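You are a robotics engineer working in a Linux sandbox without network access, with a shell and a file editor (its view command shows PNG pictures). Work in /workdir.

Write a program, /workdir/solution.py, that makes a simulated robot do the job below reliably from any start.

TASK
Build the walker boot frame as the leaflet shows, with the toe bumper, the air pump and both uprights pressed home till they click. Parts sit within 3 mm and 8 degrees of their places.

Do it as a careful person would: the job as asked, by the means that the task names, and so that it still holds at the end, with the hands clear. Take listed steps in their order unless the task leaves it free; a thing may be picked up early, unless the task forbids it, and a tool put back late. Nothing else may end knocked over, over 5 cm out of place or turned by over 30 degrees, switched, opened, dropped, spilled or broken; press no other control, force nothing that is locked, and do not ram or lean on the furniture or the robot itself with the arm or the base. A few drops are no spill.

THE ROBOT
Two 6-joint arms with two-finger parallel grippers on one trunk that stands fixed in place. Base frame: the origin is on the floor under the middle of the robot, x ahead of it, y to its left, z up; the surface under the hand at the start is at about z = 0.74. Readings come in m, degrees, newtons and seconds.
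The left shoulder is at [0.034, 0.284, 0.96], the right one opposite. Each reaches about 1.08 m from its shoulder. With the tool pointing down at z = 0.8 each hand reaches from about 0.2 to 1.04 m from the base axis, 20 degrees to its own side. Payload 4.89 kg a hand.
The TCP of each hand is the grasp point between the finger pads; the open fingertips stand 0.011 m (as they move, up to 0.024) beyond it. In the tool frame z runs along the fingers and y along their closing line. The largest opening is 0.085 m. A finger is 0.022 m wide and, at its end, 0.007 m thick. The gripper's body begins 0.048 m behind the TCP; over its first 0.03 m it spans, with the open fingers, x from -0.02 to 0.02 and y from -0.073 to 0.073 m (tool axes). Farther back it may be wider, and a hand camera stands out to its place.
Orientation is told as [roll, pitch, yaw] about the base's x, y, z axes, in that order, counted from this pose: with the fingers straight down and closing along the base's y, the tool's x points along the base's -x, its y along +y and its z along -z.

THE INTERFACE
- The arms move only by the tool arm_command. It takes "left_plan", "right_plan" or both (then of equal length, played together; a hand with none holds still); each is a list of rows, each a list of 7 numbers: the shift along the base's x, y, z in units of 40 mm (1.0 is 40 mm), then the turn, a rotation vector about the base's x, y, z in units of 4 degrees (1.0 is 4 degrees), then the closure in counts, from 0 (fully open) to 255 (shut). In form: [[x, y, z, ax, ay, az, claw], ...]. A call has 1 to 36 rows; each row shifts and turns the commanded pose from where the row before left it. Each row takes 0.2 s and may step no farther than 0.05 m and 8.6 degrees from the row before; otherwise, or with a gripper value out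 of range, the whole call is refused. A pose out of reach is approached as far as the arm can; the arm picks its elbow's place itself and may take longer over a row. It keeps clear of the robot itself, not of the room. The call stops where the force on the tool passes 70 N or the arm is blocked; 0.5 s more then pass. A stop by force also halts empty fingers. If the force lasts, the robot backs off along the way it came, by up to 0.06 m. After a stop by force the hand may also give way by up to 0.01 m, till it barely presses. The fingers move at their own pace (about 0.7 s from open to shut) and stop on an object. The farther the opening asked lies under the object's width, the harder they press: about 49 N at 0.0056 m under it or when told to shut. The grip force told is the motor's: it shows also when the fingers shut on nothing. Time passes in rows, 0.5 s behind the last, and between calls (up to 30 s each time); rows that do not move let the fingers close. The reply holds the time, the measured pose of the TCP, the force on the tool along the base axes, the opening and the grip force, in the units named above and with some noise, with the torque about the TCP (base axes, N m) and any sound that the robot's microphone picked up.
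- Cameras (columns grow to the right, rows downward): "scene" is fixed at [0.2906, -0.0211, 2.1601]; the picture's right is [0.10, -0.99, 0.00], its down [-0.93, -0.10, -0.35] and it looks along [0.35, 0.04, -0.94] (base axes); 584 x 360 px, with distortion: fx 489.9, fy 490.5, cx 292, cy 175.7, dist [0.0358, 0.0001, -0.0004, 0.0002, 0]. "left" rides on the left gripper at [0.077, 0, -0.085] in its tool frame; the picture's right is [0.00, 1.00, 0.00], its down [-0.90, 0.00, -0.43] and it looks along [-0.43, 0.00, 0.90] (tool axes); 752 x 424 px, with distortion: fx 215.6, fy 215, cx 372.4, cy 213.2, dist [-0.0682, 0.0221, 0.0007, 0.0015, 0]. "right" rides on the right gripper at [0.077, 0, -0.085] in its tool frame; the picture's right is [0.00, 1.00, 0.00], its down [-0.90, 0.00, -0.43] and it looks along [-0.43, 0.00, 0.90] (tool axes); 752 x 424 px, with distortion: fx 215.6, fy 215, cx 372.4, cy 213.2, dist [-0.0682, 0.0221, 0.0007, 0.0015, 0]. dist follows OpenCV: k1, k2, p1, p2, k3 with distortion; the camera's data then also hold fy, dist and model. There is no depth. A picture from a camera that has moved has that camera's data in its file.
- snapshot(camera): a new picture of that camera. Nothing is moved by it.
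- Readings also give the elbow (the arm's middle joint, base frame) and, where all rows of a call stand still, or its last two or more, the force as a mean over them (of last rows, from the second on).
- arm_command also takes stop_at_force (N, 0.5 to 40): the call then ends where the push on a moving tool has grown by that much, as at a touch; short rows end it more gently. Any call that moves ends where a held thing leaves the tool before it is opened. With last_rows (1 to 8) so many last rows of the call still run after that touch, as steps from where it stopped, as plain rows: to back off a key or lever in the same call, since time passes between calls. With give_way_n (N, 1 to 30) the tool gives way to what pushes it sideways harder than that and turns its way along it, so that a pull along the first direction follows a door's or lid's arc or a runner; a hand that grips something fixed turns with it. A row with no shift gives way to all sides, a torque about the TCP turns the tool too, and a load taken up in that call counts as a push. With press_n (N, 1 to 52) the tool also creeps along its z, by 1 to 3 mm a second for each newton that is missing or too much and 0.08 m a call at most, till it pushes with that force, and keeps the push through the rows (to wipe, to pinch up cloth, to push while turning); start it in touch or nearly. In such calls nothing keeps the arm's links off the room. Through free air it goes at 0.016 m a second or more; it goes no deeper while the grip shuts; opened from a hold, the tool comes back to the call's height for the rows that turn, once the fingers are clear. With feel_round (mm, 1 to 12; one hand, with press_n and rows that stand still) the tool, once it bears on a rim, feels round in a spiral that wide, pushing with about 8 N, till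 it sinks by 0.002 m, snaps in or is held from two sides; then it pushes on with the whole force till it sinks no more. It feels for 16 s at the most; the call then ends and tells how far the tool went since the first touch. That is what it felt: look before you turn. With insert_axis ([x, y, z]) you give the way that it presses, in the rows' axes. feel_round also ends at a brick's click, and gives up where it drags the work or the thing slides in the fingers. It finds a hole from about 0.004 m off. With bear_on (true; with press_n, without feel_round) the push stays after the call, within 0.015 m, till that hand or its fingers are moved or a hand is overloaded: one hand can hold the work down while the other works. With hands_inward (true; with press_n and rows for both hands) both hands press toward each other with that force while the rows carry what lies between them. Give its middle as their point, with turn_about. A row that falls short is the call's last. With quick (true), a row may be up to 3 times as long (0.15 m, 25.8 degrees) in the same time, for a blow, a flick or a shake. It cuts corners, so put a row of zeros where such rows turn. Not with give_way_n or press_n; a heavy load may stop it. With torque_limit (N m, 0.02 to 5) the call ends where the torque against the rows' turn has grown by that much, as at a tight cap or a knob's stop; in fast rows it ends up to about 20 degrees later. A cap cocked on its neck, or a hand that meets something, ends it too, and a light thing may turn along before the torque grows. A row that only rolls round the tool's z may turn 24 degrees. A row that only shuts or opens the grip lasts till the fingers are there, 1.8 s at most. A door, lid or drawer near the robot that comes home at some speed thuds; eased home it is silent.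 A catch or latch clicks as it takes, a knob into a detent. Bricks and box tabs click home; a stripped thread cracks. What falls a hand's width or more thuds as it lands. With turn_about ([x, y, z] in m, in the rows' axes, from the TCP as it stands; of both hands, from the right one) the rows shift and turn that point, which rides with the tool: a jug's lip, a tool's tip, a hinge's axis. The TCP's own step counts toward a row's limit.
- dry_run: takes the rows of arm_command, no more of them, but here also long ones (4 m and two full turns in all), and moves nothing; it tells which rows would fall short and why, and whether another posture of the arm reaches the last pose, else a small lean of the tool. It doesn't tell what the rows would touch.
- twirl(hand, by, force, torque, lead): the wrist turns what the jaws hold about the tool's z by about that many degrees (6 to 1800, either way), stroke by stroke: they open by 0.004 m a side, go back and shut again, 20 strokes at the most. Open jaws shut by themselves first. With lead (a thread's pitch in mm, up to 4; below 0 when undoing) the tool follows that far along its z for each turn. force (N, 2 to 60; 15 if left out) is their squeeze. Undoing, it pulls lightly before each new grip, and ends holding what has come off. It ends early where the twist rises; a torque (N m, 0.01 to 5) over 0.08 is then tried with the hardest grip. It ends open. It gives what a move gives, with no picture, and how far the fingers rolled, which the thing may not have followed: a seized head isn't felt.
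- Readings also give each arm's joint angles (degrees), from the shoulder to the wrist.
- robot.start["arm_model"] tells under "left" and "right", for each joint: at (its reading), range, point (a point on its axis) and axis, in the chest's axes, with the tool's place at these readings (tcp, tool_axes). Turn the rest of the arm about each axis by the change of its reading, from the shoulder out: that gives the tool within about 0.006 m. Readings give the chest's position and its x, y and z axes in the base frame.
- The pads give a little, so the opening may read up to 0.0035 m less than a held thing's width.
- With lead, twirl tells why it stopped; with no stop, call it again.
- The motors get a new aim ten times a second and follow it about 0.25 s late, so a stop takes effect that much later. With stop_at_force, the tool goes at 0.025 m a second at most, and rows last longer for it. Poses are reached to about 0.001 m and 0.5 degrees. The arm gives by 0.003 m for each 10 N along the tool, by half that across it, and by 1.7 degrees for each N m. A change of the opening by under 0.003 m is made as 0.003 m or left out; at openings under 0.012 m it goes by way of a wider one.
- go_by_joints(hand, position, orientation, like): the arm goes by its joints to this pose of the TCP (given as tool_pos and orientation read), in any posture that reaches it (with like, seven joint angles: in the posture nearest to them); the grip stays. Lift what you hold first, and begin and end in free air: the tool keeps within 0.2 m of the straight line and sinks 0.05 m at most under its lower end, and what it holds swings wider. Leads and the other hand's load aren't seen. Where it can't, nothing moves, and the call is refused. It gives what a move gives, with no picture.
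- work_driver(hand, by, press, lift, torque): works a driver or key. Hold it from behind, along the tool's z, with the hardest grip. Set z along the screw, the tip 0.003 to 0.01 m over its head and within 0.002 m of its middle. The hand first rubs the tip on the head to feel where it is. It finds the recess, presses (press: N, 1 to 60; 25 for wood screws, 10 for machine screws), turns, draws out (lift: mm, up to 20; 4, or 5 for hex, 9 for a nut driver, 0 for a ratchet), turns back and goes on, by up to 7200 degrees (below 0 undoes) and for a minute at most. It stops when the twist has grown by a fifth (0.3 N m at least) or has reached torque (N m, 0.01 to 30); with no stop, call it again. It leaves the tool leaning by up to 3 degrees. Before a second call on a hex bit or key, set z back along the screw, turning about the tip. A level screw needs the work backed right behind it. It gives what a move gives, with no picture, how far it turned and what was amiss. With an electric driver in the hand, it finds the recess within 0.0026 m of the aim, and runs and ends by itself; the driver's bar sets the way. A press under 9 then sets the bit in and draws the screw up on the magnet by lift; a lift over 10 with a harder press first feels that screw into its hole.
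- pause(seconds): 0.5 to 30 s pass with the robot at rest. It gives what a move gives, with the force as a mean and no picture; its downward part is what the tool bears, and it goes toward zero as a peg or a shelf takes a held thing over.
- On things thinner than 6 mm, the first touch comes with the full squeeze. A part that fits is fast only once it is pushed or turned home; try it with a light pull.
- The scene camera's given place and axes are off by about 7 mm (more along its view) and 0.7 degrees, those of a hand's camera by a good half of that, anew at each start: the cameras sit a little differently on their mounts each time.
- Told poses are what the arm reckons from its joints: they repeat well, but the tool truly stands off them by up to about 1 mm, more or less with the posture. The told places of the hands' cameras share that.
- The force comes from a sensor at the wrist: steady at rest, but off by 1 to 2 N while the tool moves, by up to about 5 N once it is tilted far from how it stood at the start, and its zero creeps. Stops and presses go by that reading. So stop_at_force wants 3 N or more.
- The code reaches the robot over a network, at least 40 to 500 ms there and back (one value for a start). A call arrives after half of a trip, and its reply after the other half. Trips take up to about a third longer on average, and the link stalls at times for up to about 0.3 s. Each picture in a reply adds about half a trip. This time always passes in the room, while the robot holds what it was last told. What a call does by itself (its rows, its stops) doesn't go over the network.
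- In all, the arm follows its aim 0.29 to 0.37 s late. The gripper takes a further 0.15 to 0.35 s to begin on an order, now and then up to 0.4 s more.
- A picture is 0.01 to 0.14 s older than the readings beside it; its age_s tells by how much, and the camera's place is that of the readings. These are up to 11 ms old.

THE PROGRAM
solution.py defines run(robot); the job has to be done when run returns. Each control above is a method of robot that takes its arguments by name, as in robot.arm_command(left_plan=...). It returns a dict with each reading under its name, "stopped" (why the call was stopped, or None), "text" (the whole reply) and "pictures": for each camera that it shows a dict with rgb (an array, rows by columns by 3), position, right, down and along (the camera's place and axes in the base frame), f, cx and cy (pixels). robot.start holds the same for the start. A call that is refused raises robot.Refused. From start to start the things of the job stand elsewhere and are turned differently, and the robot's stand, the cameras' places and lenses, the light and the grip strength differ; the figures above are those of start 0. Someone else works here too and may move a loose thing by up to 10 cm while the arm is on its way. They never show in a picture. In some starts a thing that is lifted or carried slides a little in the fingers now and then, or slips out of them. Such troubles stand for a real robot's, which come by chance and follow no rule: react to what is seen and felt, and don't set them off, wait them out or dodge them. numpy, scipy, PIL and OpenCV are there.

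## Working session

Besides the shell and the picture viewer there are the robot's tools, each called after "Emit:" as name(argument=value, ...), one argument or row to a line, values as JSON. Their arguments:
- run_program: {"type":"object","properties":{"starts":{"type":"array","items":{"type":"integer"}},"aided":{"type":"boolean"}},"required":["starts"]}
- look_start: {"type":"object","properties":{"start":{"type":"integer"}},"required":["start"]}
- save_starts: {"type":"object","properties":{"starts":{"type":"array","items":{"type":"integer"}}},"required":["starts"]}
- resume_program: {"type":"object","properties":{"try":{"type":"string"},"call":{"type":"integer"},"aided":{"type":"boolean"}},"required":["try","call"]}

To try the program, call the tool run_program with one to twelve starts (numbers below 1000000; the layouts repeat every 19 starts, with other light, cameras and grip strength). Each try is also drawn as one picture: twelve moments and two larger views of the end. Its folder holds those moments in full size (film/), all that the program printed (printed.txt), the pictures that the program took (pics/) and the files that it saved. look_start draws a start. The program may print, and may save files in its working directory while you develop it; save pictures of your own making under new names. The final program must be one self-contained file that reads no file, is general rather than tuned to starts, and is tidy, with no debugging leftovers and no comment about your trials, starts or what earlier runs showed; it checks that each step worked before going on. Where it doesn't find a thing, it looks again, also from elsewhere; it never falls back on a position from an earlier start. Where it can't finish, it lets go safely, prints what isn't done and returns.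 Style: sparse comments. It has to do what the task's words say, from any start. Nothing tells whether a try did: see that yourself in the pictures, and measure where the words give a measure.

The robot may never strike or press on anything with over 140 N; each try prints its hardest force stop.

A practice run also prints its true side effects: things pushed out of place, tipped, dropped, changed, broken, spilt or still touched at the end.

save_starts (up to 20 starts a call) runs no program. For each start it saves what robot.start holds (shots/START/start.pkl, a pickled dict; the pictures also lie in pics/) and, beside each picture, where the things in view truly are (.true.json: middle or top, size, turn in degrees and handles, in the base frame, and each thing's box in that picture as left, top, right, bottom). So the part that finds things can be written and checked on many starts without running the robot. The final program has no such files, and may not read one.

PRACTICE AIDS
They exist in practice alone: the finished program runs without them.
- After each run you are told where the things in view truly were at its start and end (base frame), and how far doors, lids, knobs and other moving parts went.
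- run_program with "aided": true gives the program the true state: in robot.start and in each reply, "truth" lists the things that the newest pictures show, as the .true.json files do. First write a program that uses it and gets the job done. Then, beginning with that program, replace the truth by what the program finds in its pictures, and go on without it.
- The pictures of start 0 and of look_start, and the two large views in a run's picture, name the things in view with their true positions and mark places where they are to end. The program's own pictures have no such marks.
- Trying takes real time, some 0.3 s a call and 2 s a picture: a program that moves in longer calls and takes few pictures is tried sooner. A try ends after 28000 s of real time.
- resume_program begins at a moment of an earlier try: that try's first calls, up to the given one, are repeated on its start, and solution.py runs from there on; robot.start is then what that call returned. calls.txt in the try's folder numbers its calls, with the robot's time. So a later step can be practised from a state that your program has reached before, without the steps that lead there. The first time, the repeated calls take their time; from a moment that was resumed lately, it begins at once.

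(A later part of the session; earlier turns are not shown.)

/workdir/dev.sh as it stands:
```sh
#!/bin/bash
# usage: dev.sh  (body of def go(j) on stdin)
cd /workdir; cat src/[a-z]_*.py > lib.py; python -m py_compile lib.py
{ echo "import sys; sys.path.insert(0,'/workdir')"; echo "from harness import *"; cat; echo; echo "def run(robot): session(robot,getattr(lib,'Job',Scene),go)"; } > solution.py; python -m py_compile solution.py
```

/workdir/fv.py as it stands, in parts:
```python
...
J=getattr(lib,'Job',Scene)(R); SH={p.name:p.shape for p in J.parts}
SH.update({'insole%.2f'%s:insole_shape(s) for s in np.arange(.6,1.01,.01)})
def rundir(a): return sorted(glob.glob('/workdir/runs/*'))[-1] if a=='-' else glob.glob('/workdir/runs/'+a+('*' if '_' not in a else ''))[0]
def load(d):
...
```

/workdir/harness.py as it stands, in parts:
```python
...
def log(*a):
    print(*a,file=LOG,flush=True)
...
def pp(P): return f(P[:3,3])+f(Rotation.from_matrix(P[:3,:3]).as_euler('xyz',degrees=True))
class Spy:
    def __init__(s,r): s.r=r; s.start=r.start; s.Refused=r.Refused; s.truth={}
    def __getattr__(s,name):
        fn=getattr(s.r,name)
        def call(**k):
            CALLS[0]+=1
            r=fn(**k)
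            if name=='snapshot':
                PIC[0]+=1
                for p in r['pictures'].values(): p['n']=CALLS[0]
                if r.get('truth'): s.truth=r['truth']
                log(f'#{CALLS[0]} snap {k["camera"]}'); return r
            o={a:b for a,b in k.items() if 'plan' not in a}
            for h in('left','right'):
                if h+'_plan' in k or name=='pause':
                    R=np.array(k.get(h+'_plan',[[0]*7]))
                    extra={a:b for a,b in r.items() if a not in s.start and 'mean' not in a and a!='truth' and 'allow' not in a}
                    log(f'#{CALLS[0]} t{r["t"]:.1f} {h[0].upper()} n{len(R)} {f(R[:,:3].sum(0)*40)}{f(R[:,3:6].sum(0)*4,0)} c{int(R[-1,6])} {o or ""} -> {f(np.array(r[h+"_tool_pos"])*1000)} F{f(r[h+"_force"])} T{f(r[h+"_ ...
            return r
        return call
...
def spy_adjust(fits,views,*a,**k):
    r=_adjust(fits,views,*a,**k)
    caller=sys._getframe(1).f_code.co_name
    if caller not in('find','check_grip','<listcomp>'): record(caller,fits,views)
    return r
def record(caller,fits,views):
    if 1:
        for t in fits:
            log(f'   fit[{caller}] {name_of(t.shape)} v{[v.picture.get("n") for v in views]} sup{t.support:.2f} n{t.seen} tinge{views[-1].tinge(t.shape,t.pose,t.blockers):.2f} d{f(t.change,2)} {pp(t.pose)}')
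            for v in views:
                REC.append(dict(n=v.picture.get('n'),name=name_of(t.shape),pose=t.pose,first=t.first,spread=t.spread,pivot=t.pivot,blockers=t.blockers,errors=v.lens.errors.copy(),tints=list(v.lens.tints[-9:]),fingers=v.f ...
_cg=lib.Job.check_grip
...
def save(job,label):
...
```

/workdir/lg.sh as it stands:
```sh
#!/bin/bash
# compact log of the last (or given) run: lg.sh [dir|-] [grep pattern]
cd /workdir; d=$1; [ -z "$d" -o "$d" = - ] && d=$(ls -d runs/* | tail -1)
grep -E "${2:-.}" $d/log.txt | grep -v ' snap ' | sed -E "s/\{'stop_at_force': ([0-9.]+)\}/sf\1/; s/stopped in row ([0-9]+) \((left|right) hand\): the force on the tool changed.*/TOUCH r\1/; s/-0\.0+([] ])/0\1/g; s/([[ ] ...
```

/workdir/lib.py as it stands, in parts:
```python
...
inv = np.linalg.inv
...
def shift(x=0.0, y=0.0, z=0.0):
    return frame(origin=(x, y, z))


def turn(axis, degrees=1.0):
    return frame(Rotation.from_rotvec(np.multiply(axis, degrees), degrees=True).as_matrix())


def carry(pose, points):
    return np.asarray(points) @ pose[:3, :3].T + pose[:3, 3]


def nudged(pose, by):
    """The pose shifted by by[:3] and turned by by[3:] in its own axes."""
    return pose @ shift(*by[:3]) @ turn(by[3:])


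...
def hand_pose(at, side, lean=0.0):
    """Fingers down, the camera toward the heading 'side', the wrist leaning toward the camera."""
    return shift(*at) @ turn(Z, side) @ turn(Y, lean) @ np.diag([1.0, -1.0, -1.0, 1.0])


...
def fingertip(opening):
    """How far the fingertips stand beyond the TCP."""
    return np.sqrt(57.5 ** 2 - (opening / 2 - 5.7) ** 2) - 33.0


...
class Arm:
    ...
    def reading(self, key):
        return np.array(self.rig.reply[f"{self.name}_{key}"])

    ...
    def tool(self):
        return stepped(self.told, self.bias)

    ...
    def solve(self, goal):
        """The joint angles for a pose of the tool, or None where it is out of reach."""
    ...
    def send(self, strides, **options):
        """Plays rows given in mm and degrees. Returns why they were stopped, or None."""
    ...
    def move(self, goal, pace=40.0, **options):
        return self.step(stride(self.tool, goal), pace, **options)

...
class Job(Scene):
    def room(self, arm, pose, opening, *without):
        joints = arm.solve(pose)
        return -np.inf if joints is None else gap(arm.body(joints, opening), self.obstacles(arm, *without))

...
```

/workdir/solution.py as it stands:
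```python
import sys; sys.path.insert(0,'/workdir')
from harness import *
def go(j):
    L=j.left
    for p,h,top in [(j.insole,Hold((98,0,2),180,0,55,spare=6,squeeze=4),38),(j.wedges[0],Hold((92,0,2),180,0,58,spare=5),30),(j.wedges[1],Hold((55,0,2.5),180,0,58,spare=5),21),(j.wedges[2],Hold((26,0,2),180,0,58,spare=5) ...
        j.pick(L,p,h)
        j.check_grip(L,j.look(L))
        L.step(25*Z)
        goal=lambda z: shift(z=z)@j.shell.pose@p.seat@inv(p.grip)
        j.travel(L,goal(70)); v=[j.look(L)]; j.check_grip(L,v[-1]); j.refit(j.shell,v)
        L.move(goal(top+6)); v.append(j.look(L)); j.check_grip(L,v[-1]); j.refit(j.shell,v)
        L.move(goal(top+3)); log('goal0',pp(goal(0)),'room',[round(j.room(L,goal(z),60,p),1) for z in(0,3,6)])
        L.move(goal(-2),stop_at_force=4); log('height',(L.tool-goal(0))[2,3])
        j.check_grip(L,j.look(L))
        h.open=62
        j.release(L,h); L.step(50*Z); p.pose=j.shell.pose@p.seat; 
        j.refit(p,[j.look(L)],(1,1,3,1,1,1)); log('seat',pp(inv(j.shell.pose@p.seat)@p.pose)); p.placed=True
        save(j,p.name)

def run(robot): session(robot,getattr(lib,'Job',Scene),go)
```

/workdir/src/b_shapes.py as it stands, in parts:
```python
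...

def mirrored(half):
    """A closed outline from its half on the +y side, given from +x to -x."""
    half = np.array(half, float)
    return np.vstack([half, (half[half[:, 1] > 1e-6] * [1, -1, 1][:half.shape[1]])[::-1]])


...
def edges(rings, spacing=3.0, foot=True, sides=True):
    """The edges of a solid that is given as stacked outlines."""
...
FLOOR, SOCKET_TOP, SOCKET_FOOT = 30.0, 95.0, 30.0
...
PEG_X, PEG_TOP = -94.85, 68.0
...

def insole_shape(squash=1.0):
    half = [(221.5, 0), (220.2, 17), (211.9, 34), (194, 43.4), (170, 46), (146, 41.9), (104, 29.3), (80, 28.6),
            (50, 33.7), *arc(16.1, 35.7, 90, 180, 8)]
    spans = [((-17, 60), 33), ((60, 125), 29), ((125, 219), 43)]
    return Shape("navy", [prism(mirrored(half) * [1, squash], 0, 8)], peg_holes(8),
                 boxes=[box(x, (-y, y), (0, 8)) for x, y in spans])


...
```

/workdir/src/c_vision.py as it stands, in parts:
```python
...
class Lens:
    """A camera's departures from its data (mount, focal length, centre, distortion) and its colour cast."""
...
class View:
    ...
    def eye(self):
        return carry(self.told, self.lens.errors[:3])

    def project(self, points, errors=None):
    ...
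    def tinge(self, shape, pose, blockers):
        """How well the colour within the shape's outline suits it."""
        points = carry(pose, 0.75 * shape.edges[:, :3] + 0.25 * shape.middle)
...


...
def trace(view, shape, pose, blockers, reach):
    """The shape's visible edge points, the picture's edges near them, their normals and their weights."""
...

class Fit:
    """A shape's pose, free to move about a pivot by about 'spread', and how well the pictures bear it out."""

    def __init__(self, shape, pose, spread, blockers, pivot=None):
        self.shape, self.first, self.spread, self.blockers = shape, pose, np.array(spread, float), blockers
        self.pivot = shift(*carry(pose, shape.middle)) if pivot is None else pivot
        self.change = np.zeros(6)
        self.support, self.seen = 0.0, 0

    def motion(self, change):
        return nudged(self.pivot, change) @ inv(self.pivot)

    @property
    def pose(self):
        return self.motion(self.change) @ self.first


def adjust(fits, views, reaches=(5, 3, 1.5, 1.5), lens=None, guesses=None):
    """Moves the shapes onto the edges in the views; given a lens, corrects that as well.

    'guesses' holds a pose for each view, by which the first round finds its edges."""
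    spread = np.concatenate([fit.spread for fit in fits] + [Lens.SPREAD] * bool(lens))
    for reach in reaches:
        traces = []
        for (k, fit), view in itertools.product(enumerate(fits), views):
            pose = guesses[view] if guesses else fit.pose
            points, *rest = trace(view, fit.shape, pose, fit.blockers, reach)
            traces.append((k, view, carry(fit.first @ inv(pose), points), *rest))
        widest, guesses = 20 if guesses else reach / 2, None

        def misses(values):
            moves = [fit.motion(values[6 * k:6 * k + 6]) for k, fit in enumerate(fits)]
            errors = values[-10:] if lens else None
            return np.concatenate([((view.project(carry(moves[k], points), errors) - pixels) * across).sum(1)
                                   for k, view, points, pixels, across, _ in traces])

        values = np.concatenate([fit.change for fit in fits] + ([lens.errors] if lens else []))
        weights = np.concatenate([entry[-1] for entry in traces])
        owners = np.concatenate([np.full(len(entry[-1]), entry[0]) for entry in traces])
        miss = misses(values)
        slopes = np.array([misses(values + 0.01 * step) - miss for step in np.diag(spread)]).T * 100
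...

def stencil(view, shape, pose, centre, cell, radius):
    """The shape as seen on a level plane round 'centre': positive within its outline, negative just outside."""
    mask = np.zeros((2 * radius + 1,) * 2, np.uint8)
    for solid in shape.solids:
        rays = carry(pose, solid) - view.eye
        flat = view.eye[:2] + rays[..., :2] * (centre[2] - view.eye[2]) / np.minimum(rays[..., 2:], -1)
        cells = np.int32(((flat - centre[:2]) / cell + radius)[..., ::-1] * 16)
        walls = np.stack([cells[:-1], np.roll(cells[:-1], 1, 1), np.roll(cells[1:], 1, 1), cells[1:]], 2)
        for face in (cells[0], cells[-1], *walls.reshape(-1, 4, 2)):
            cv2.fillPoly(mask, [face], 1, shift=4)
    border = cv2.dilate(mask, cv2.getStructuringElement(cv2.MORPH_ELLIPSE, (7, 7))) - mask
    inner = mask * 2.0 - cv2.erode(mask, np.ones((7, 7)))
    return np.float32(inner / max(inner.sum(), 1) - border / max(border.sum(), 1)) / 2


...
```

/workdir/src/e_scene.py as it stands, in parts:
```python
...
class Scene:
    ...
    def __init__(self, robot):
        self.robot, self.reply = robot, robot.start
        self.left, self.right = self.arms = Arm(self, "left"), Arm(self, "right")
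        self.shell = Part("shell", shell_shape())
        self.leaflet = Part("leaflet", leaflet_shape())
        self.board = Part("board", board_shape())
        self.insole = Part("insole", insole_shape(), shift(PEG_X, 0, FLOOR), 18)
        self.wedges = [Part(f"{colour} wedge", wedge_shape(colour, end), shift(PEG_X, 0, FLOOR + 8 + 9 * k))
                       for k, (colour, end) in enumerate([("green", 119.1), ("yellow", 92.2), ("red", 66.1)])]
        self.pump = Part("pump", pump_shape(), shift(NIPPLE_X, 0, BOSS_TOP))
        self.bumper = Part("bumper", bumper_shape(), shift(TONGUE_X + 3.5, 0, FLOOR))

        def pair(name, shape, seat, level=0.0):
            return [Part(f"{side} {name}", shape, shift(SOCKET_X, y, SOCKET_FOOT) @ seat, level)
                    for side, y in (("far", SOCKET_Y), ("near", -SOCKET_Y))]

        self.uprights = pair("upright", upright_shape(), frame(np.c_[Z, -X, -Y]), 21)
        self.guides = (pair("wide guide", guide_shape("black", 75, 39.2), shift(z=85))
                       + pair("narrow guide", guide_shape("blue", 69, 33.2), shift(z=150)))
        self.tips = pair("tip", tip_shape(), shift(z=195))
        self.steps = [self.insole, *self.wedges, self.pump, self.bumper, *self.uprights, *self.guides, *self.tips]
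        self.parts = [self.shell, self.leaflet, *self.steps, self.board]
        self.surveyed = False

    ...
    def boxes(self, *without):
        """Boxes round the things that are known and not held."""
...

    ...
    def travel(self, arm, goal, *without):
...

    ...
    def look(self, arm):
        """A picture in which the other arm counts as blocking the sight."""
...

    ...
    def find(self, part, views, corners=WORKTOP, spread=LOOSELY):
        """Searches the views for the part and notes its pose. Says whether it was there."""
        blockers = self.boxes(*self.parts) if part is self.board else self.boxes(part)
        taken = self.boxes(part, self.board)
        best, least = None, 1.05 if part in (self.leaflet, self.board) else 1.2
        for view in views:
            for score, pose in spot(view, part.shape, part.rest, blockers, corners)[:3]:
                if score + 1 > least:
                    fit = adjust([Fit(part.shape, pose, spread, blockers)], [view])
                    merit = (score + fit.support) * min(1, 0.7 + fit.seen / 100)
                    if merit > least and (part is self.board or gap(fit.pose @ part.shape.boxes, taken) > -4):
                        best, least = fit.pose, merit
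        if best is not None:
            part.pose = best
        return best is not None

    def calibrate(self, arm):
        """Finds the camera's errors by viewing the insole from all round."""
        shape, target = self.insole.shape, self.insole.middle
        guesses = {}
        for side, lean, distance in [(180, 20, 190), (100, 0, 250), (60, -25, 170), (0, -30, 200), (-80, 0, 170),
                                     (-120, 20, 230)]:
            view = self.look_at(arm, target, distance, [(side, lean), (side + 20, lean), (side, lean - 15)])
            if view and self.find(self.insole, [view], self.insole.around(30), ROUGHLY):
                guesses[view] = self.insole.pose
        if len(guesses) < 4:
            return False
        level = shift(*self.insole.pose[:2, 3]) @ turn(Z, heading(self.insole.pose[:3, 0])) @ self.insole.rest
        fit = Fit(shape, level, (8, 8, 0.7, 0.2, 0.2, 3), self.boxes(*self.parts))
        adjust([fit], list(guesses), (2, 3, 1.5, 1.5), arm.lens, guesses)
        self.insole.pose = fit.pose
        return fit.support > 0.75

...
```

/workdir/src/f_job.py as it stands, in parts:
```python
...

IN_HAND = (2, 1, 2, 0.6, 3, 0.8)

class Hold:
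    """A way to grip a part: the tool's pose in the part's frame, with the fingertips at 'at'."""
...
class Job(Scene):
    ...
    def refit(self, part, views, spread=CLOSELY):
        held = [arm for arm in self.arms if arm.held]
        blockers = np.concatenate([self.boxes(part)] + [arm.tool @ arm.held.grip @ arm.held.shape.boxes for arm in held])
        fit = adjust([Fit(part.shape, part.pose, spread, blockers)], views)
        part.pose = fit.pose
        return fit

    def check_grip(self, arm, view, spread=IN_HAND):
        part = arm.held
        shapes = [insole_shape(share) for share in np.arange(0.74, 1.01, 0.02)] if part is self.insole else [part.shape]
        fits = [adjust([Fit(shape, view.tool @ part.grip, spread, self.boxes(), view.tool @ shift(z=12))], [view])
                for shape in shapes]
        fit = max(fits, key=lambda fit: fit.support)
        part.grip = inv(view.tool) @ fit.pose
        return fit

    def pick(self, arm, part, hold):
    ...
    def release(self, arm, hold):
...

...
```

View /workdir/v/a.png

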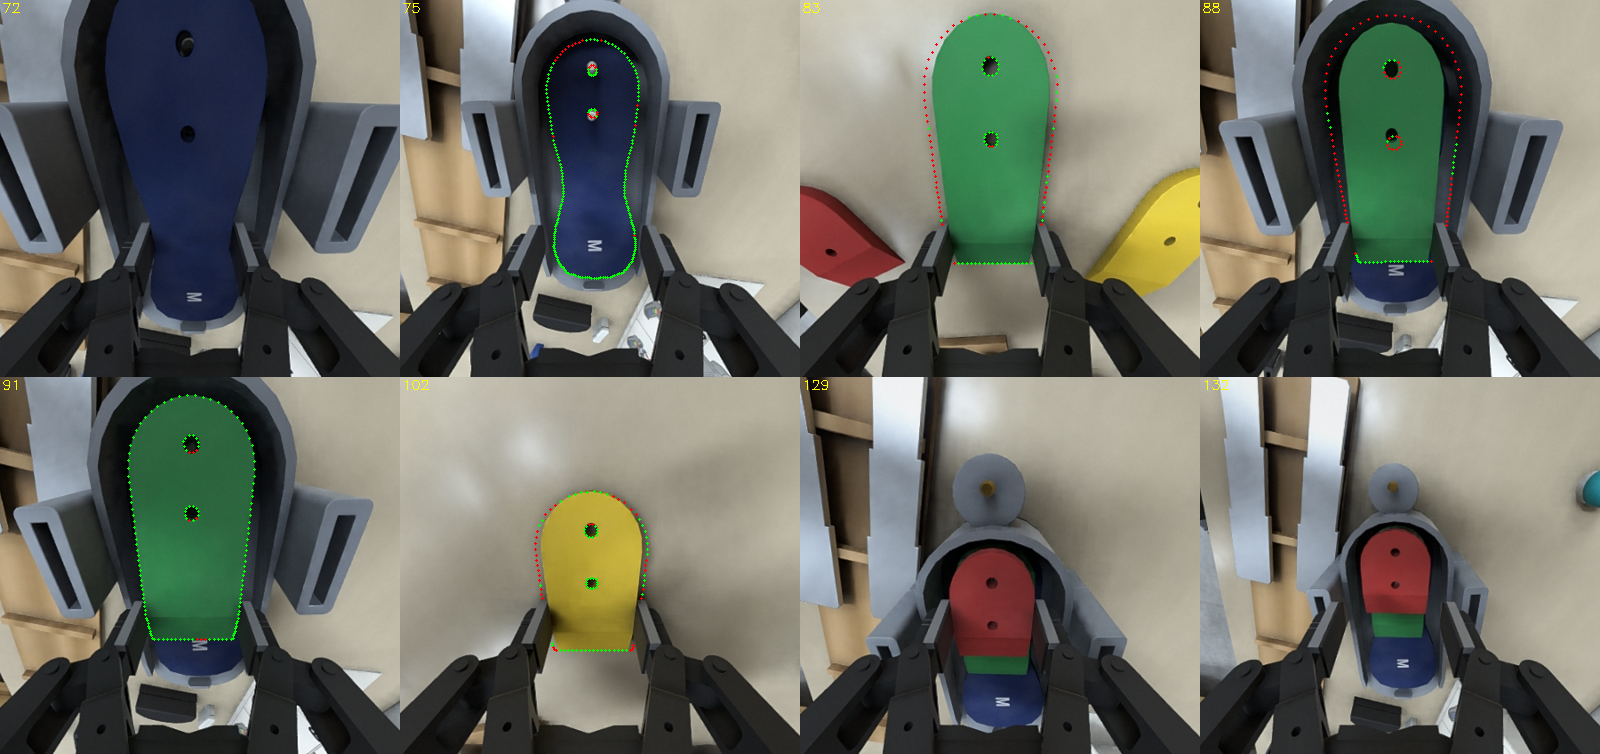

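```bash
cd /workdir && grep -h '^#103' runs/013_start0/log.txt | sed 's/.*measured one//' ; python - <<'E'
s=open('src/c_vision.py').read()
a=s.index('class Fit:'); b=s.index('def stencil(')
s=s[:a]+'''class Fit:
    """A shape's pose, free to move about a pivot by about 'spread', and how well the pictures bear it out.

    A seventh figure in 'spread' lets the shape's width along the pivot's y depart from 'squash'."""

    def __init__(self, shape, pose, spread, blockers, pivot=None, squash=1.0):
        self.shape, self.first, self.blockers, self.squash = shape, pose, blockers, squash
        self.spread = np.r_[spread, 1e-6][:7]
        self.pivot = shift(*carry(pose, shape.middle)) if pivot is None else pivot
        self.change = np.zeros(7)
        self.support, self.seen = 0.0, 0

    def drawn(self, change):
        narrowing = np.diag([1, self.squash + change[6], 1, 1])
        return nudged(self.pivot, change[:6]) @ narrowing @ inv(self.pivot) @ self.first

    @property
    def pose(self):
        return nudged(self.pivot, self.change[:6]) @ inv(self.pivot) @ self.first


def adjust(fit, views, reaches=(5, 3, 1.5, 1.5), lens=None, guesses=None):
    """Moves the shape onto the edges in the views; given a lens, corrects that as well.

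    'guesses' holds a pose for each view, by which the first round finds its edges."""
    spread = np.concatenate([fit.spread] + [Lens.SPREAD] * bool(lens))
    for reach in reaches:
        traces = []
        for view in views:
            pose = guesses[view] if guesses else fit.drawn(fit.change)
            points, *rest = trace(view, fit.shape, pose, fit.blockers, reach)
            traces.append((view, carry(inv(pose), points), *rest))
        widest, guesses = 20 if guesses else reach / 2, None

        def misses(values):
            drawn, errors = fit.drawn(values), values[7:] if lens else None
            return np.concatenate([((view.project(carry(drawn, points), errors) - pixels) * across).sum(1)
                                   for view, points, pixels, across, _ in traces])

        values = np.concatenate([fit.change] + ([lens.errors] if lens else []))
        weights = np.concatenate([entry[-1] for entry in traces])
        miss = misses(values)
        slopes = np.array([misses(values + 0.01 * step) - miss for step in np.diag(spread)]).T * 100
        step = np.zeros(len(values))
        for width in np.geomspace(widest, max(0.3, reach / 6), 6):
            trust = 6 * weights / (1 + ((miss + slopes @ step) / width) ** 2)
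            normal = slopes.T * trust @ slopes + np.eye(len(values))
            step = -np.linalg.solve(normal, slopes.T * trust @ miss + values / spread)
        values = values + step * spread
        fit.change, fit.seen = values[:7], len(weights)
        fit.support = weights[abs(miss + slopes @ step) < 0.8].sum() / max(fit.seen, 1)
        if lens:
            lens.errors = values[7:]
    return fit


'''+s[b:]
open('src/c_vision.py','w').write(s)
import re
for fn in('src/e_scene.py','src/f_job.py'):
    s=open(fn).read()
    s=s.replace('adjust([Fit(part.shape, pose, spread, blockers)], [view])','adjust(Fit(part.shape, pose, spread, blockers), [view])').replace('adjust([fit], list','adjust(fit, list').replace('adjust([Fit(part.shape, part.pose, spread, blockers)], views)','adjust(Fit(part.shape, part.pose, spread, blockers), views)')
    if 'job' in fn:
        a=s.index('        shapes = [insole'); b=s.index('        part.grip = inv(view.tool) @ fit.pose')
        s=s[:a]+'''        squash = min(1.0, arm.opening / 58.3) if part in (self.insole, *self.wedges) else 1.0
        fit = adjust(Fit(part.shape, view.tool @ part.grip, spread, self.boxes(), view.tool @ shift(z=12), squash), [view])
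'''+s[b:]
        s=s.replace('IN_HAND = (2, 1, 2, 0.6, 3, 0.8)','IN_HAND = (2, 1, 1, 0.6, 2, 0.8, 0.02)')
    else:
        s=s.replace('shift(PEG_X, 0, FLOOR), 18)','shift(PEG_X, 0, FLOOR + 2), 18)').replace('FLOOR + 8 + 9 * k','FLOOR + 10 + 9 * k')
    open(fn,'w').write(s)
s=open('src/b_shapes.py').read()
s=s.replace('def insole_shape(squash=1.0):','def insole_shape():').replace('mirrored(half) * [1, squash]','mirrored(half)')
open('src/b_shapes.py','w').write(s)
s=open('harness.py').read()
s=s.replace("record(caller,fits,views)\n    return r","record(caller,[fits],views)\n    return r").replace("pose=t.pose,first","pose=t.drawn(t.change),rigid=t.pose,squash=t.squash,first").replace("tinge(t.shape,t.pose,t.blockers)","tinge(t.shape,t.drawn(t.change),t.blockers)")
s=s.replace("""{r["stopped"] or ""} {extra or ""}""","""{short(r["stopped"])} {extra or ""}""").replace("class Spy:","""def short(t):
    if not t: return ''
    return 'TOUCH' if 'changed by as much' in t else 'LEFT-TOOL' if 'left the tool' in t else t
class Spy:""")
open('harness.py','w').write(s)
s=open('fv.py').read()
s=s.replace("SH.update({'insole%.2f'%s:insole_shape(s) for s in np.arange(.6,1.01,.01)})\n","")
open('fv.py','w').write(s)
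E
./dev.sh <<'E'
def go(j):
    L=j.left
    for p,h,top in [(j.insole,Hold((94,0,2),180,0,58.5,spare=5,squeeze=4),36),(j.wedges[0],Hold((88,0,2),180,0,58,spare=5,squeeze=3),28),(j.wedges[1],Hold((50,0,2.5),180,0,58,spare=5,squeeze=3),19),(j.wedges[2],Hold((26,0,2),180,0,58,spare=5,squeeze=3),10)]:
        j.pick(L,p,h)
        j.check_grip(L,j.look(L))
        L.step(25*Z)
        goal=lambda z: shift(z=z)@j.shell.pose@p.seat@inv(p.grip)
        j.travel(L,goal(70)); v=[j.look(L)]; j.check_grip(L,v[-1]); j.refit(j.shell,v)
        L.move(goal(top+6)); v.append(j.look(L)); j.check_grip(L,v[-1]); j.refit(j.shell,v)
        L.move(goal(top+3)); log('goal0',pp(goal(0)),'at',pp(L.tool))
        L.move(goal(-2),stop_at_force=4); log('height',(L.tool-goal(0))[2,3],pp(L.tool))
        j.check_grip(L,j.look(L))
        h.open=62
        j.release(L,h); L.step(50*Z); p.pose=j.shell.pose@p.seat; 
        j.refit(p,[j.look(L)],(1,1,3,1,1,1)); log('seat',pp(inv(j.shell.pose@p.seat)@p.pose)); p.placed=True
        save(j,p.name)
E
```

```text
'}
```

Emit:
resume_program(
  try="runs/012_start0",
  call=57,
  aided=true,
)

```text
start 0: the program ran to its end; ended at 247 s after 76 calls; force stops 0; side effects: none; picture: runs/014_start0/film.png
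truly, at the start (base frame, m): boot shell middle [0.902, 0.089, 0.787], turned -94.0 degrees; foam insole middle [0.726, -0.091, 0.762], turned -91.0 degrees; green heel wedge middle [0.802, 0.469, 0.744], turned -98.0 degrees; yellow heel wedge middle [0.906, 0.406, 0.744], turned -115.0 degrees; red heel wedge middle [0.688, 0.439, 0.744], turned -67.0 degrees; wide strap guide middle [0.683, -0.346, 0.754], turned -108.0 degrees; narrow strap guide middle [0.793, -0.314, 0.754], turned -74.0 degrees; upright tip middle [0.961, -0.21, 0.752], turned -101.0 degrees; wide strap guide middle [0.74, -0.333, 0.754], turned -92.0 degrees; narrow strap guide middle [0.852, -0.345, 0.754], turned -102.0 degrees; upright tip middle [0.932, -0.364, 0.752], turned -125.0 degrees; toe bumper middle [0.884, -0.169, 0.758], turned -96.0 degrees; air pump middle [1.047, 0.268, 0.757], turned -98.0 degrees; boot upright middle [0.695, 0.19, 0.761], turned -1.0 degrees; boot upright middle [0.771, 0.188, 0.761], turned -1.0 degrees; boot parts board middle [0.73, 0.042, 0.749], turned -91.0 degrees
truly, at the end (base frame, m): boot shell middle [0.879, 0.08, 0.787], turned -76.0 degrees; foam insole middle [0.88, 0.074, 0.776], turned -76.0 degrees; green heel wedge middle [0.868, 0.123, 0.784], turned -76.0 degrees; yellow heel wedge middle [0.865, 0.136, 0.793], turned -76.0 degrees; red heel wedge middle [0.862, 0.149, 0.802], turned -76.0 degrees; wide strap guide middle [0.683, -0.346, 0.754], turned -108.0 degrees; narrow strap guide middle [0.793, -0.314, 0.754], turned -74.0 degrees; upright tip middle [0.961, -0.21, 0.752], turned -101.0 degrees; wide strap guide middle [0.74, -0.333, 0.754], turned -92.0 degrees; narrow strap guide middle [0.852, -0.345, 0.754], turned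 -102.0 degrees; upright tip middle [0.932, -0.364, 0.752], turned -125.0 degrees; toe bumper middle [0.884, -0.169, 0.758], turned -96.0 degrees; air pump middle [1.047, 0.268, 0.757], turned -98.0 degrees; boot upright middle [0.695, 0.19, 0.761], turned -1.0 degrees; boot upright middle [0.771, 0.188, 0.761], turned -1.0 degrees; boot parts board middle [0.73, 0.042, 0.749], turned -91.0 degrees
ckpt insole: 76
ckpt green wedge: 95
ckpt yellow wedge: 114
ckpt red wedge: 133
```

```bash
cd /workdir && ./lg.sh - 'grip\]|stop_at|n3 |seat|height|goal0|Error|Trouble|line|LEFT|sound'
```

```text
#62 t151.7 L n1 [-0.3 0.2 -14.0] c50 sf5 -> [726.2 -84.0 779.6] F[-1.0 -0.1 -0.2] T[0.02 -0.14 0.02] w68.3 g0 
#63 t153.8 L n3 [0 0.0 0] c92 -> [726.3 -84.4 780.6] F[-1.1 -0.2 2.9] T[0.01 -0.10 0.01] w52.5 g3 
 fit[grip] insole v[64] sup0.84 n140 tinge0.99 d[-0.10 -0.39 1.13 -0.08 0.36 0.24 -0.02] [729.5 10.6 757.7][0 0.6 -91.9]
 fit[grip] insole v[67] sup0.76 n140 tinge0.98 d[0.03 -0.01 -0.09 0.15 -0.09 -0.19 -0.01] [856.2 172.6 841.6][0 0.1 -76.4]
 fit[grip] insole v[69] sup0.80 n140 tinge0.99 d[0.16 -0.06 -0.15 -0.40 -0.18 -0.09 -0.01] [856.4 172.3 812.4][0.8 -0.5 -76.4]
goal0 [879.4 80.6 795.0][-179.7 0.1 103.4] at [879.8 79.9 834.6][-179.6 0.1 103.6]
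#71 t164.7 L n2 [-0.4 0.7 -41.7] c92 sf4 -> [879.4 81.0 793.9] F[-1.1 0.3 2.5] T[0.04 -0.16 0.10] w52.2 g2 LEFT-TOOL {'stopped in row 2 (left hand)': 'the held thing left the tool; the commanded pose is now the
height -0.7445972453361946 [880.2 80.8 794.2][-179.6 0.2 103.2]
 fit[grip] insole v[72] sup0.58 n104 tinge0.98 d[-0.42 0.18 -1.67 0.34 0.38 -0.53 0.05] [856.7 172.7 771.8][-0.5 0.5 -76.3]
#73 t167.4 L n3 [0 0.0 0] c69 -> [879.4 81.0 793.7] F[-0.7 -0.8 0] T[0.15 -0.10 0.02] w62.3 g0 
seat [0.1 -0.1 0.6][0.1 0.2 0.2]
#81 t177.8 L n1 [-1.1 -0.3 -13.6] c51 sf5 -> [796.4 431.2 761.0] F[-0.7 -0.4 -0.3] T[0.09 -0.12 0.03] w68.3 g0 
#82 t180.0 L n3 [0 0.0 0] c90 -> [796.4 431.9 761.4] F[-0.6 -1.5 0.9] T[0.17 -0.14 0.01] w54.2 g4 
 fit[grip] green wedge v[83] sup0.85 n143 tinge0.95 d[0.12 -0.17 0.15 -0.08 0.32 0.55 0] [809.2 519.8 739.6][0.1 0.5 -98.5]
 fit[grip] green wedge v[86] sup0.92 n143 tinge0.95 d[0.10 -0.05 0.01 -0.05 -0.23 -0.01 0.01] [856.9 171.9 849.5][0.1 -0.1 -76.6]
 fit[grip] green wedge v[88] sup0.92 n143 tinge0.96 d[-0.03 -0.03 -0.09 -0.07 0.15 0 0] [857.0 172.9 813.7][0.1 0.1 -76.6]
goal0 [877.5 86.4 801.7][-180.0 0.3 104.0] at [878.0 86.1 833.1][-179.9 0.2 103.9]
#90 t191.1 L n1 [-0.5 0.4 -33.4] c90 sf4 -> [877.2 86.5 809.9] F[0.2 -1.2 0.5] T[0.20 -0.06 0.03] w54.2 g3 TOUCH {'stopped in row 1 (left hand)': "the force on the tool changed by as much as was asked; the comm
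height 8.1994452785583 [877.5 86.6 809.9][179.9 0.4 103.9]
 fit[grip] green wedge v[91] sup0.93 n143 tinge0.91 d[0.01 0.12 -0.10 0.93 4.12 -0.27 0] [856.3 172.8 793.9][-0.7 4.0 -76.4]
#92 t193.6 L n3 [0 0.0 0] c69 -> [877.2 86.5 810.0] F[-0.5 -1.1 -0.4] T[0.16 -0.09 0.02] w61.9 g0 
seat [-0.4 -0.4 0][0 0.3 0.1]
#100 t203.7 L n1 [0.1 0.1 -14.0] c51 sf5 -> [900.7 394.8 760.4] F[-0.8 -0.6 0.2] T[0.09 -0.14 0.02] w67.9 g0 
#101 t205.9 L n3 [0 0.0 0] c90 -> [900.8 394.8 760.8] F[-1.1 -0.4 0.8] T[0.08 -0.21 0.02] w54.2 g3 
 fit[grip] yellow wedge v[102] sup0.91 n131 tinge0.99 d[0.55 -0.19 -0.50 0.03 0.31 0.06 0.01] [922.2 440.9 739.9][0.1 0.6 -115.0]
 fit[grip] yellow wedge v[105] sup0.96 n131 tinge0.99 d[0.26 0.06 -0.23 0.20 -0.19 0.05 0] [856.8 172.0 858.3][-0.2 -0.2 -76.8]
 fit[grip] yellow wedge v[107] sup0.97 n131 tinge1.00 d[-0.02 0 -0.01 0.02 -0.03 -0.02 0.01] [856.4 172.9 813.3][0.2 0 -76.5]
goal0 [868.4 123.1 809.7][179.7 0 103.5] at [868.4 122.8 831.9][179.6 0.1 103.6]
#109 t216.2 L n1 [0 0.4 -24.3] c90 sf4 -> [868.2 122.9 812.0] F[-0.5 -0.6 1.0] T[0.12 -0.09 0.03] w54.2 g4 TOUCH {'stopped in row 1 (left hand)': "the force on the tool changed by as much as was asked; the comm
height 2.3536483802581643 [868.6 123.0 812.0][179.8 0.1 103.6]
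 fit[grip] yellow wedge v[110] sup0.90 n139 tinge0.91 d[-0.07 0.02 0.32 0.01 2.66 -0.05 0.01] [856.6 172.4 792.7][0.1 2.7 -76.5]
#111 t218.6 L n3 [0 0.0 0] c69 -> [868.2 122.8 812.3] F[-0.5 -0.5 1.1] T[0.11 -0.08 0.01] w62.3 g0 
seat [0 0.1 0.2][0 0.6 0]
#119 t229.2 L n1 [-0.2 -0.5 -14.4] c51 sf5 -> [687.8 436.6 760.5] F[-1.2 -0.9 0.1] T[0.15 -0.18 0.01] w68.3 g0 
#120 t231.3 L n3 [0 0.0 0] c90 -> [687.9 436.7 761.0] F[-0.9 -0.8 1.1] T[0.13 -0.15 0] w54.2 g4 
 fit[grip] red wedge v[121] sup0.93 n131 tinge1.00 d[-0.36 -0.19 -0.12 -0.19 -0.21 0.11 0.01] [678.0 461.0 739.0][0.1 0.2 -67.3]
 fit[grip] red wedge v[124] sup0.88 n131 tinge1.00 d[-0.06 -0.04 -0.17 -0.05 0.27 0.07 0.01] [856.8 171.6 868.1][-0.2 0.3 -76.7]
 fit[grip] red wedge v[126] sup0.84 n131 tinge1.00 d[0.09 -0.01 -0.01 -0.04 -0.15 -0.01 0.01] [856.6 172.6 813.1][0.4 0 -76.7]
goal0 [862.9 147.2 819.1][-179.9 -0.1 103.7] at [863.0 146.9 832.3][179.8 -0.1 103.5]
#128 t241.6 L n1 [-0.1 0.3 -15.3] c90 sf4 -> [862.9 147.4 818.6] F[-1.2 0 2.8] T[0.08 -0.18 0.02] w54.2 g4 
height -0.5497725579386952 [863.1 147.1 818.5][-179.7 -0.2 104.0]
 fit[grip] red wedge v[129] sup0.76 n130 tinge0.96 d[0.28 0.07 -0.43 -0.04 0.27 -0.28 0] [856.2 172.9 797.7][-0.1 0.4 -75.9]
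#130 t244.0 L n3 [0 0.0 0] c69 -> [862.7 147.3 817.3] F[-1.0 -0.9 0.3] T[0.16 -0.15 0] w62.3 g0 
seat [-0.3 0 0.2][0 0.9 0.3]
```

```bash
cd /workdir && python - <<'E'
s=open('harness.py').read()
s=s.replace("and 'allow' not in a}","and 'allow' not in a and 'stopped in' not in a}")
open('harness.py','w').write(s)
E
./dev.sh <<'E'
def go(j):
    L=j.left; p=j.pump
    p.pose=shift(*p.pose[:3,3])@turn(Z,-9)
    for lean in(0,15,25,35,45):
        h=Hold((0,0,5+11*np.sin(np.radians(lean))),180,lean,30,spare=12,squeeze=12)
        r=j.room(L,p.pose@h.tool,h.open); r2=j.room(L,shift(z=55)@p.pose@h.tool,h.open); log(lean,r,r2)
        if min(r,r2)>-9: break
    j.pick(L,p,h)
    j.check_grip(L,j.look(L))
    L.step(25*Z)
    goal=lambda z: shift(z=z)@j.shell.pose@p.seat@inv(p.grip)
    j.travel(L,goal(50)); v=[j.look(L)]; j.check_grip(L,v[-1]); j.refit(j.shell,v)
    L.move(goal(18)); v.append(j.look(L)); j.check_grip(L,v[-1]); j.refit(j.shell,v)
    L.move(goal(15)); log('goal0',pp(goal(0)),'at',pp(L.tool))
    save(j,'pump hover')
    L.move(goal(-2),stop_at_force=4); log('height',(L.tool-goal(0))[2,3],pp(L.tool))
    for k in range(9):
        L.send([[0,0,-2.5,0,0,0]]+[[0]*6]*2); log('height',(L.tool-goal(0))[2,3],j.reply['text'][-150:].replace('\n','|') if 'click' in j.reply['text'] else '')
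        if k%3==2: j.refit(j.shell,[j.look(L)],(2,2,2,2,2,2))
        if 'click' in j.reply['text'] or L.reading('force')[2]>50: break
    j.check_grip(L,j.look(L))
E
```

```text
(no output)
```

Emit:
resume_program(
  try="runs/014_start0",
  call=133,
  aided=true,
)

```text
start 0: the program ran to its end; ended at 284 s after 28 calls; force stops 0; side effects: wb pump is still touched; picture: runs/015_start0/film.png
truly, at the start (base frame, m): boot shell middle [0.902, 0.089, 0.787], turned -94.0 degrees; foam insole middle [0.726, -0.091, 0.762], turned -91.0 degrees; green heel wedge middle [0.802, 0.469, 0.744], turned -98.0 degrees; yellow heel wedge middle [0.906, 0.406, 0.744], turned -115.0 degrees; red heel wedge middle [0.688, 0.439, 0.744], turned -67.0 degrees; wide strap guide middle [0.683, -0.346, 0.754], turned -108.0 degrees; narrow strap guide middle [0.793, -0.314, 0.754], turned -74.0 degrees; upright tip middle [0.961, -0.21, 0.752], turned -101.0 degrees; wide strap guide middle [0.74, -0.333, 0.754], turned -92.0 degrees; narrow strap guide middle [0.852, -0.345, 0.754], turned -102.0 degrees; upright tip middle [0.932, -0.364, 0.752], turned -125.0 degrees; toe bumper middle [0.884, -0.169, 0.758], turned -96.0 degrees; air pump middle [1.047, 0.268, 0.757], turned -98.0 degrees; boot upright middle [0.695, 0.19, 0.761], turned -1.0 degrees; boot upright middle [0.771, 0.188, 0.761], turned -1.0 degrees; boot parts board middle [0.73, 0.042, 0.749], turned -91.0 degrees
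truly, at the end (base frame, m): boot shell middle [0.877, 0.083, 0.793], turned -77.0 degrees; foam insole middle [0.879, 0.076, 0.781], turned -77.0 degrees; green heel wedge middle [0.867, 0.126, 0.787], turned -77.0 degrees; yellow heel wedge middle [0.864, 0.139, 0.795], turned -77.0 degrees; red heel wedge middle [0.862, 0.153, 0.804], turned -77.0 degrees; wide strap guide middle [0.683, -0.346, 0.754], turned -108.0 degrees; narrow strap guide middle [0.793, -0.314, 0.754], turned -74.0 degrees; upright tip middle [0.961, -0.21, 0.752], turned -101.0 degrees; wide strap guide middle [0.74, -0.333, 0.754], turned -92.0 degrees; narrow strap guide middle [0.852, -0.345, 0.754], turned -102.0 degrees; upright tip middle [0.932, -0.364, 0.752], turned -125.0 degrees; toe bumper middle [0.884, -0.169, 0.758], turned -96.0 degrees; air pump middle [0.844, 0.227, 0.814], turned -167.0 degrees; boot upright middle [0.695, 0.19, 0.761], turned -1.0 degrees; boot upright middle [0.771, 0.188, 0.761], turned -1.0 degrees; boot parts board middle [0.73, 0.042, 0.749], turned -91.0 degrees
ckpt pump hover: 147
```

```bash
cd /workdir && ./lg.sh -
```

```text
0 -inf -inf
15 -inf -inf
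25 7.746583762095597 29.521135207927994
#134 t250.8 L n13 [171.9 120.5 -40.8][-18 -22 65] c93 -> [1034.8 268.2 827.0] F[-1.9 -0.9 1.6] T[0.15 -0.15 0.12] w54.2 g0 
 fit[refit] pump v[135] sup0.71 n43 tinge0.97 d[1.07 1.63 -0.74 0 -0.02 1.27 0] [1046.2 268.0 739.0][0 0 -7.7]
#136 t252.7 L n2 [0.9 1.0 -42.4][-0 0 1] c93 -> [1035.3 269.5 784.1] F[-1.8 -1.3 1.7] T[0.22 -0.14 0.13] w54.2 g0 
 fit[refit] pump v[135, 137] sup0.70 n85 tinge0.95 d[0.30 -0.14 -0.27 0 -0.01 -0.32 0] [1046.5 267.9 738.7][0 0 -8.0]
#138 t254.7 L n1 [0.7 -0.3 -14.1] c93 sf5 -> [1036.2 269.1 770.1] F[-1.8 -0.7 1.0] T[0.14 -0.17 0.10] w54.2 g0 
#139 t256.9 L n3 [0 0.0 0] c201 -> [1036.1 269.5 770.8] F[-1.8 -0.7 3.6] T[0.12 -0.12 0.09] w30.8 g48 
 fit[grip] pump v[140] sup0.53 n30 tinge0.50 d[-1.52 -1.29 1.46 0.14 0.04 -0.06 -0.03] [1048.2 266.3 738.3][-0.4 0 -8.1]
#141 t258.6 L n1 [0 0.0 25.0] c201 -> [1036.1 268.4 794.8] F[-1.7 -1.0 0.8] T[0.15 -0.16 0.08] w30.4 g49 
#142 t261.6 L n10 [-193.7 -33.5 87.3][-2 2 -68] c201 -> [842.2 235.6 882.0] F[0.4 1.1 1.5] T[0.01 0.03 -0.03] w30.4 g48 
 fit[grip] pump v[143] sup0.52 n26 tinge0.88 d[0.03 0.04 0.13 0.06 -0.86 -0.02 -0.02] [844.1 223.6 849.4][0.1 -0.9 -76.6]
 fit[refit] shell v[143] sup0.77 n153 tinge0.76 d[-0.19 0.02 -0.23 0.03 0.02 0.28 0] [878.7 80.3 739.2][0.1 0.1 -76.2]
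#144 t263.2 L n1 [-0.6 -1.4 -31.8][1 0 0] c201 -> [842.3 233.4 850.3] F[-0.3 0.5 1.8] T[0.08 -0.03 0.05] w36.0 g50 
 fit[grip] pump v[145] sup0.62 n37 tinge0.86 d[-0.74 0.95 0.76 -0.13 2.17 0.02 0] [845.0 222.4 816.4][0.4 2.3 -76.0]
 fit[refit] shell v[143, 145] sup0.71 n201 tinge-0.24 d[-0.70 -0.43 -0.23 0.08 0.07 -0.61 0] [877.9 79.9 739.0][0.1 0.2 -76.8]
#146 t264.9 L n1 [-0.6 1.6 -2.5][-2 -0 -1] c201 -> [841.8 235.8 847.6] F[-0.4 0.6 1.5] T[0.04 -0.04 0.03] w37.4 g49 
goal0 [841.5 235.6 832.5][179.8 26.2 103.1] at [841.6 236.4 847.3][179.7 26.1 103.0]
#147 t266.1 L n1 [0 0.0 0] c201 -> [841.9 235.8 847.7] F[-0.4 0.5 1.7] T[0.06 -0.05 0.03] w37.4 g49 
== checkpoint pump hover call 147
#148 t267.9 L n1 [-0.2 -0.8 -16.9] c201 sf4 -> [841.4 234.2 837.6] F[0.4 -1.4 0.5] T[-0.05 -0.08 0.03] w37.4 g48 TOUCH 
height 4.774871189841406 [841.2 234.8 837.3][179.7 26.3 103.1]
#149 t269.5 L n3 [0 0.0 -2.5] c201 -> [841.2 234.5 836.7] F[-0.2 -2.5 3.5] T[-0.11 -0.04 0.01] w37.4 g49 
height 3.8748711898414285 
#150 t271.0 L n3 [0 0.0 -2.5] c201 -> [841.3 234.5 834.5] F[-0.5 -3.0 3.6] T[-0.04 -0.07 0.05] w37.4 g49 
height 1.674871189841383 
#151 t272.6 L n3 [0 0.0 -2.5] c201 -> [841.4 234.5 831.5] F[-0.5 -2.8 3.1] T[-0.03 -0.09 0.07] w37.4 g49 
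height -1.325128810158617 
 fit[refit] shell v[152] sup0.69 n35 tinge-0.25 d[-0.51 1.52 -0.51 0.06 3.50 0.26 0] [874.5 81.5 738.6][-3.3 1.0 -76.6]
#153 t274.7 L n3 [0 0.0 -2.5] c201 -> [841.7 234.5 831.3] F[-1.3 -0.7 6.8] T[-0.04 -0.04 0.05] w37.4 g49 
height -2.8947809508465525 
#154 t276.2 L n3 [0 0.0 -2.5] c201 -> [841.7 235.5 830.4] F[-2.7 -0.8 11.0] T[-0.13 -0.02 0.05] w37.4 g49 
height -3.7947809508466435 
#155 t277.8 L n3 [0 0.0 -2.5] c201 -> [841.7 236.2 829.5] F[-1.7 0.6 12.5] T[-0.14 -0.01 0.03] w37.4 g49 
height -4.694780950846621 
 fit[refit] shell v[156] sup0.77 n18 tinge-0.42 d[-0.20 -1.42 -0.46 -1.17 0.29 0.69 0] [874.1 79.0 738.1][-3.9 0 -75.9]
#157 t279.9 L n3 [0 0.0 -2.5] c201 -> [841.5 236.7 828.2] F[-3.3 2.7 15.5] T[-0.06 -0.04 0.02] w37.4 g48 
height -2.8110315642002206 
#158 t281.5 L n3 [0 0.0 -2.5] c201 -> [841.3 237.3 827.6] F[-4.0 4.2 19.4] T[-0.18 0.16 0.03] w37.4 g49 {'heard': 'snap'}
height -3.4110315642002433 
#159 t283.1 L n3 [0 0.0 -2.5] c201 -> [841.8 237.8 827.3] F[-7.4 5.6 23.0] T[-0.24 0.12 -0.06] w37.4 g49 
height -3.711031564200198 
 fit[refit] shell v[160] sup0.80 n8 tinge-0.64 d[0.37 0.37 -0.67 -1.93 3.22 -0.29 0] [871.8 77.8 737.8][-7.5 -1.1 -76.1]
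 fit[grip] pump v[161] sup0.74 n38 tinge0.87 d[0.21 0.34 -1.14 0.12 0.52 -0.14 0.02] [845.0 225.7 794.7][0.2 0.1 -76.8]
cpu 0.6397260639999999
```

```bash
cd /workdir
./dev.sh <<'E'
def go(j):
    L,R=j.left,j.right
    R.claw=255
    for x in(45,70,95,118):
        for lean in(0,10,15,20,25,30):
            g=j.shell.pose@hand_pose((x,0,40+11*np.sin(np.radians(lean))),-90,lean)@shift(z=-fingertip(0))
            if R.solve(shift(z=30)@g) is not None: break
        j.travel(R,shift(z=25)@g); R.move(shift(z=-5)@g,stop_at_force=4); z0=R.tool[2,3]; log('x',x,'lean',lean,'touch',z0-g[2,3])
        for n in(10,30):
            R.send(np.zeros((8,6)),press_n=n,insert_axis=[0,0,-1]); log('  n',n,'sunk',z0-R.tool[2,3])
            j.refit(j.shell,[j.look(L)],(2,2,2,2,2,2))
        R.step(35*Z,pace=8)
E
```

```text
(no output)
```

Emit:
resume_program(
  try="runs/015_start0",
  call=147,
  aided=true,
)

```text
start 0: the program ran to its end; ended at 317 s after 28 calls; force stops 0; side effects: wb pump is still touched; picture: runs/016_start0/film.png
truly, at the start (base frame, m): boot shell middle [0.902, 0.089, 0.787], turned -94.0 degrees; foam insole middle [0.726, -0.091, 0.762], turned -91.0 degrees; green heel wedge middle [0.802, 0.469, 0.744], turned -98.0 degrees; yellow heel wedge middle [0.906, 0.406, 0.744], turned -115.0 degrees; red heel wedge middle [0.688, 0.439, 0.744], turned -67.0 degrees; wide strap guide middle [0.683, -0.346, 0.754], turned -108.0 degrees; narrow strap guide middle [0.793, -0.314, 0.754], turned -74.0 degrees; upright tip middle [0.961, -0.21, 0.752], turned -101.0 degrees; wide strap guide middle [0.74, -0.333, 0.754], turned -92.0 degrees; narrow strap guide middle [0.852, -0.345, 0.754], turned -102.0 degrees; upright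 tip middle [0.932, -0.364, 0.752], turned -125.0 degrees; toe bumper middle [0.884, -0.169, 0.758], turned -96.0 degrees; air pump middle [1.047, 0.268, 0.757], turned -98.0 degrees; boot upright middle [0.695, 0.19, 0.761], turned -1.0 degrees; boot upright middle [0.771, 0.188, 0.761], turned -1.0 degrees; boot parts board middle [0.73, 0.042, 0.749], turned -91.0 degrees
truly, at the end (base frame, m): boot shell middle [0.879, 0.082, 0.787], turned -76.0 degrees; foam insole middle [0.881, 0.075, 0.776], turned -76.0 degrees; green heel wedge middle [0.868, 0.124, 0.784], turned -76.0 degrees; yellow heel wedge middle [0.865, 0.137, 0.793], turned -76.0 degrees; red heel wedge middle [0.862, 0.149, 0.802], turned -75.0 degrees; wide strap guide middle [0.683, -0.346, 0.754], turned -108.0 degrees; narrow strap guide middle [0.793, -0.314, 0.754], turned -74.0 degrees; upright tip middle [0.961, -0.21, 0.752], turned -101.0 degrees; wide strap guide middle [0.74, -0.333, 0.754], turned -92.0 degrees; narrow strap guide middle [0.852, -0.345, 0.754], turned -102.0 degrees; upright tip middle [0.932, -0.364, 0.752], turned -125.0 degrees; toe bumper middle [0.884, -0.169, 0.758], turned -96.0 degrees; air pump middle [0.844, 0.225, 0.834], turned -167.0 degrees; boot upright middle [0.695, 0.19, 0.761], turned -1.0 degrees; boot upright middle [0.771, 0.188, 0.761], turned -1.0 degrees; boot parts board middle [0.73, 0.042, 0.749], turned -91.0 degrees
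```

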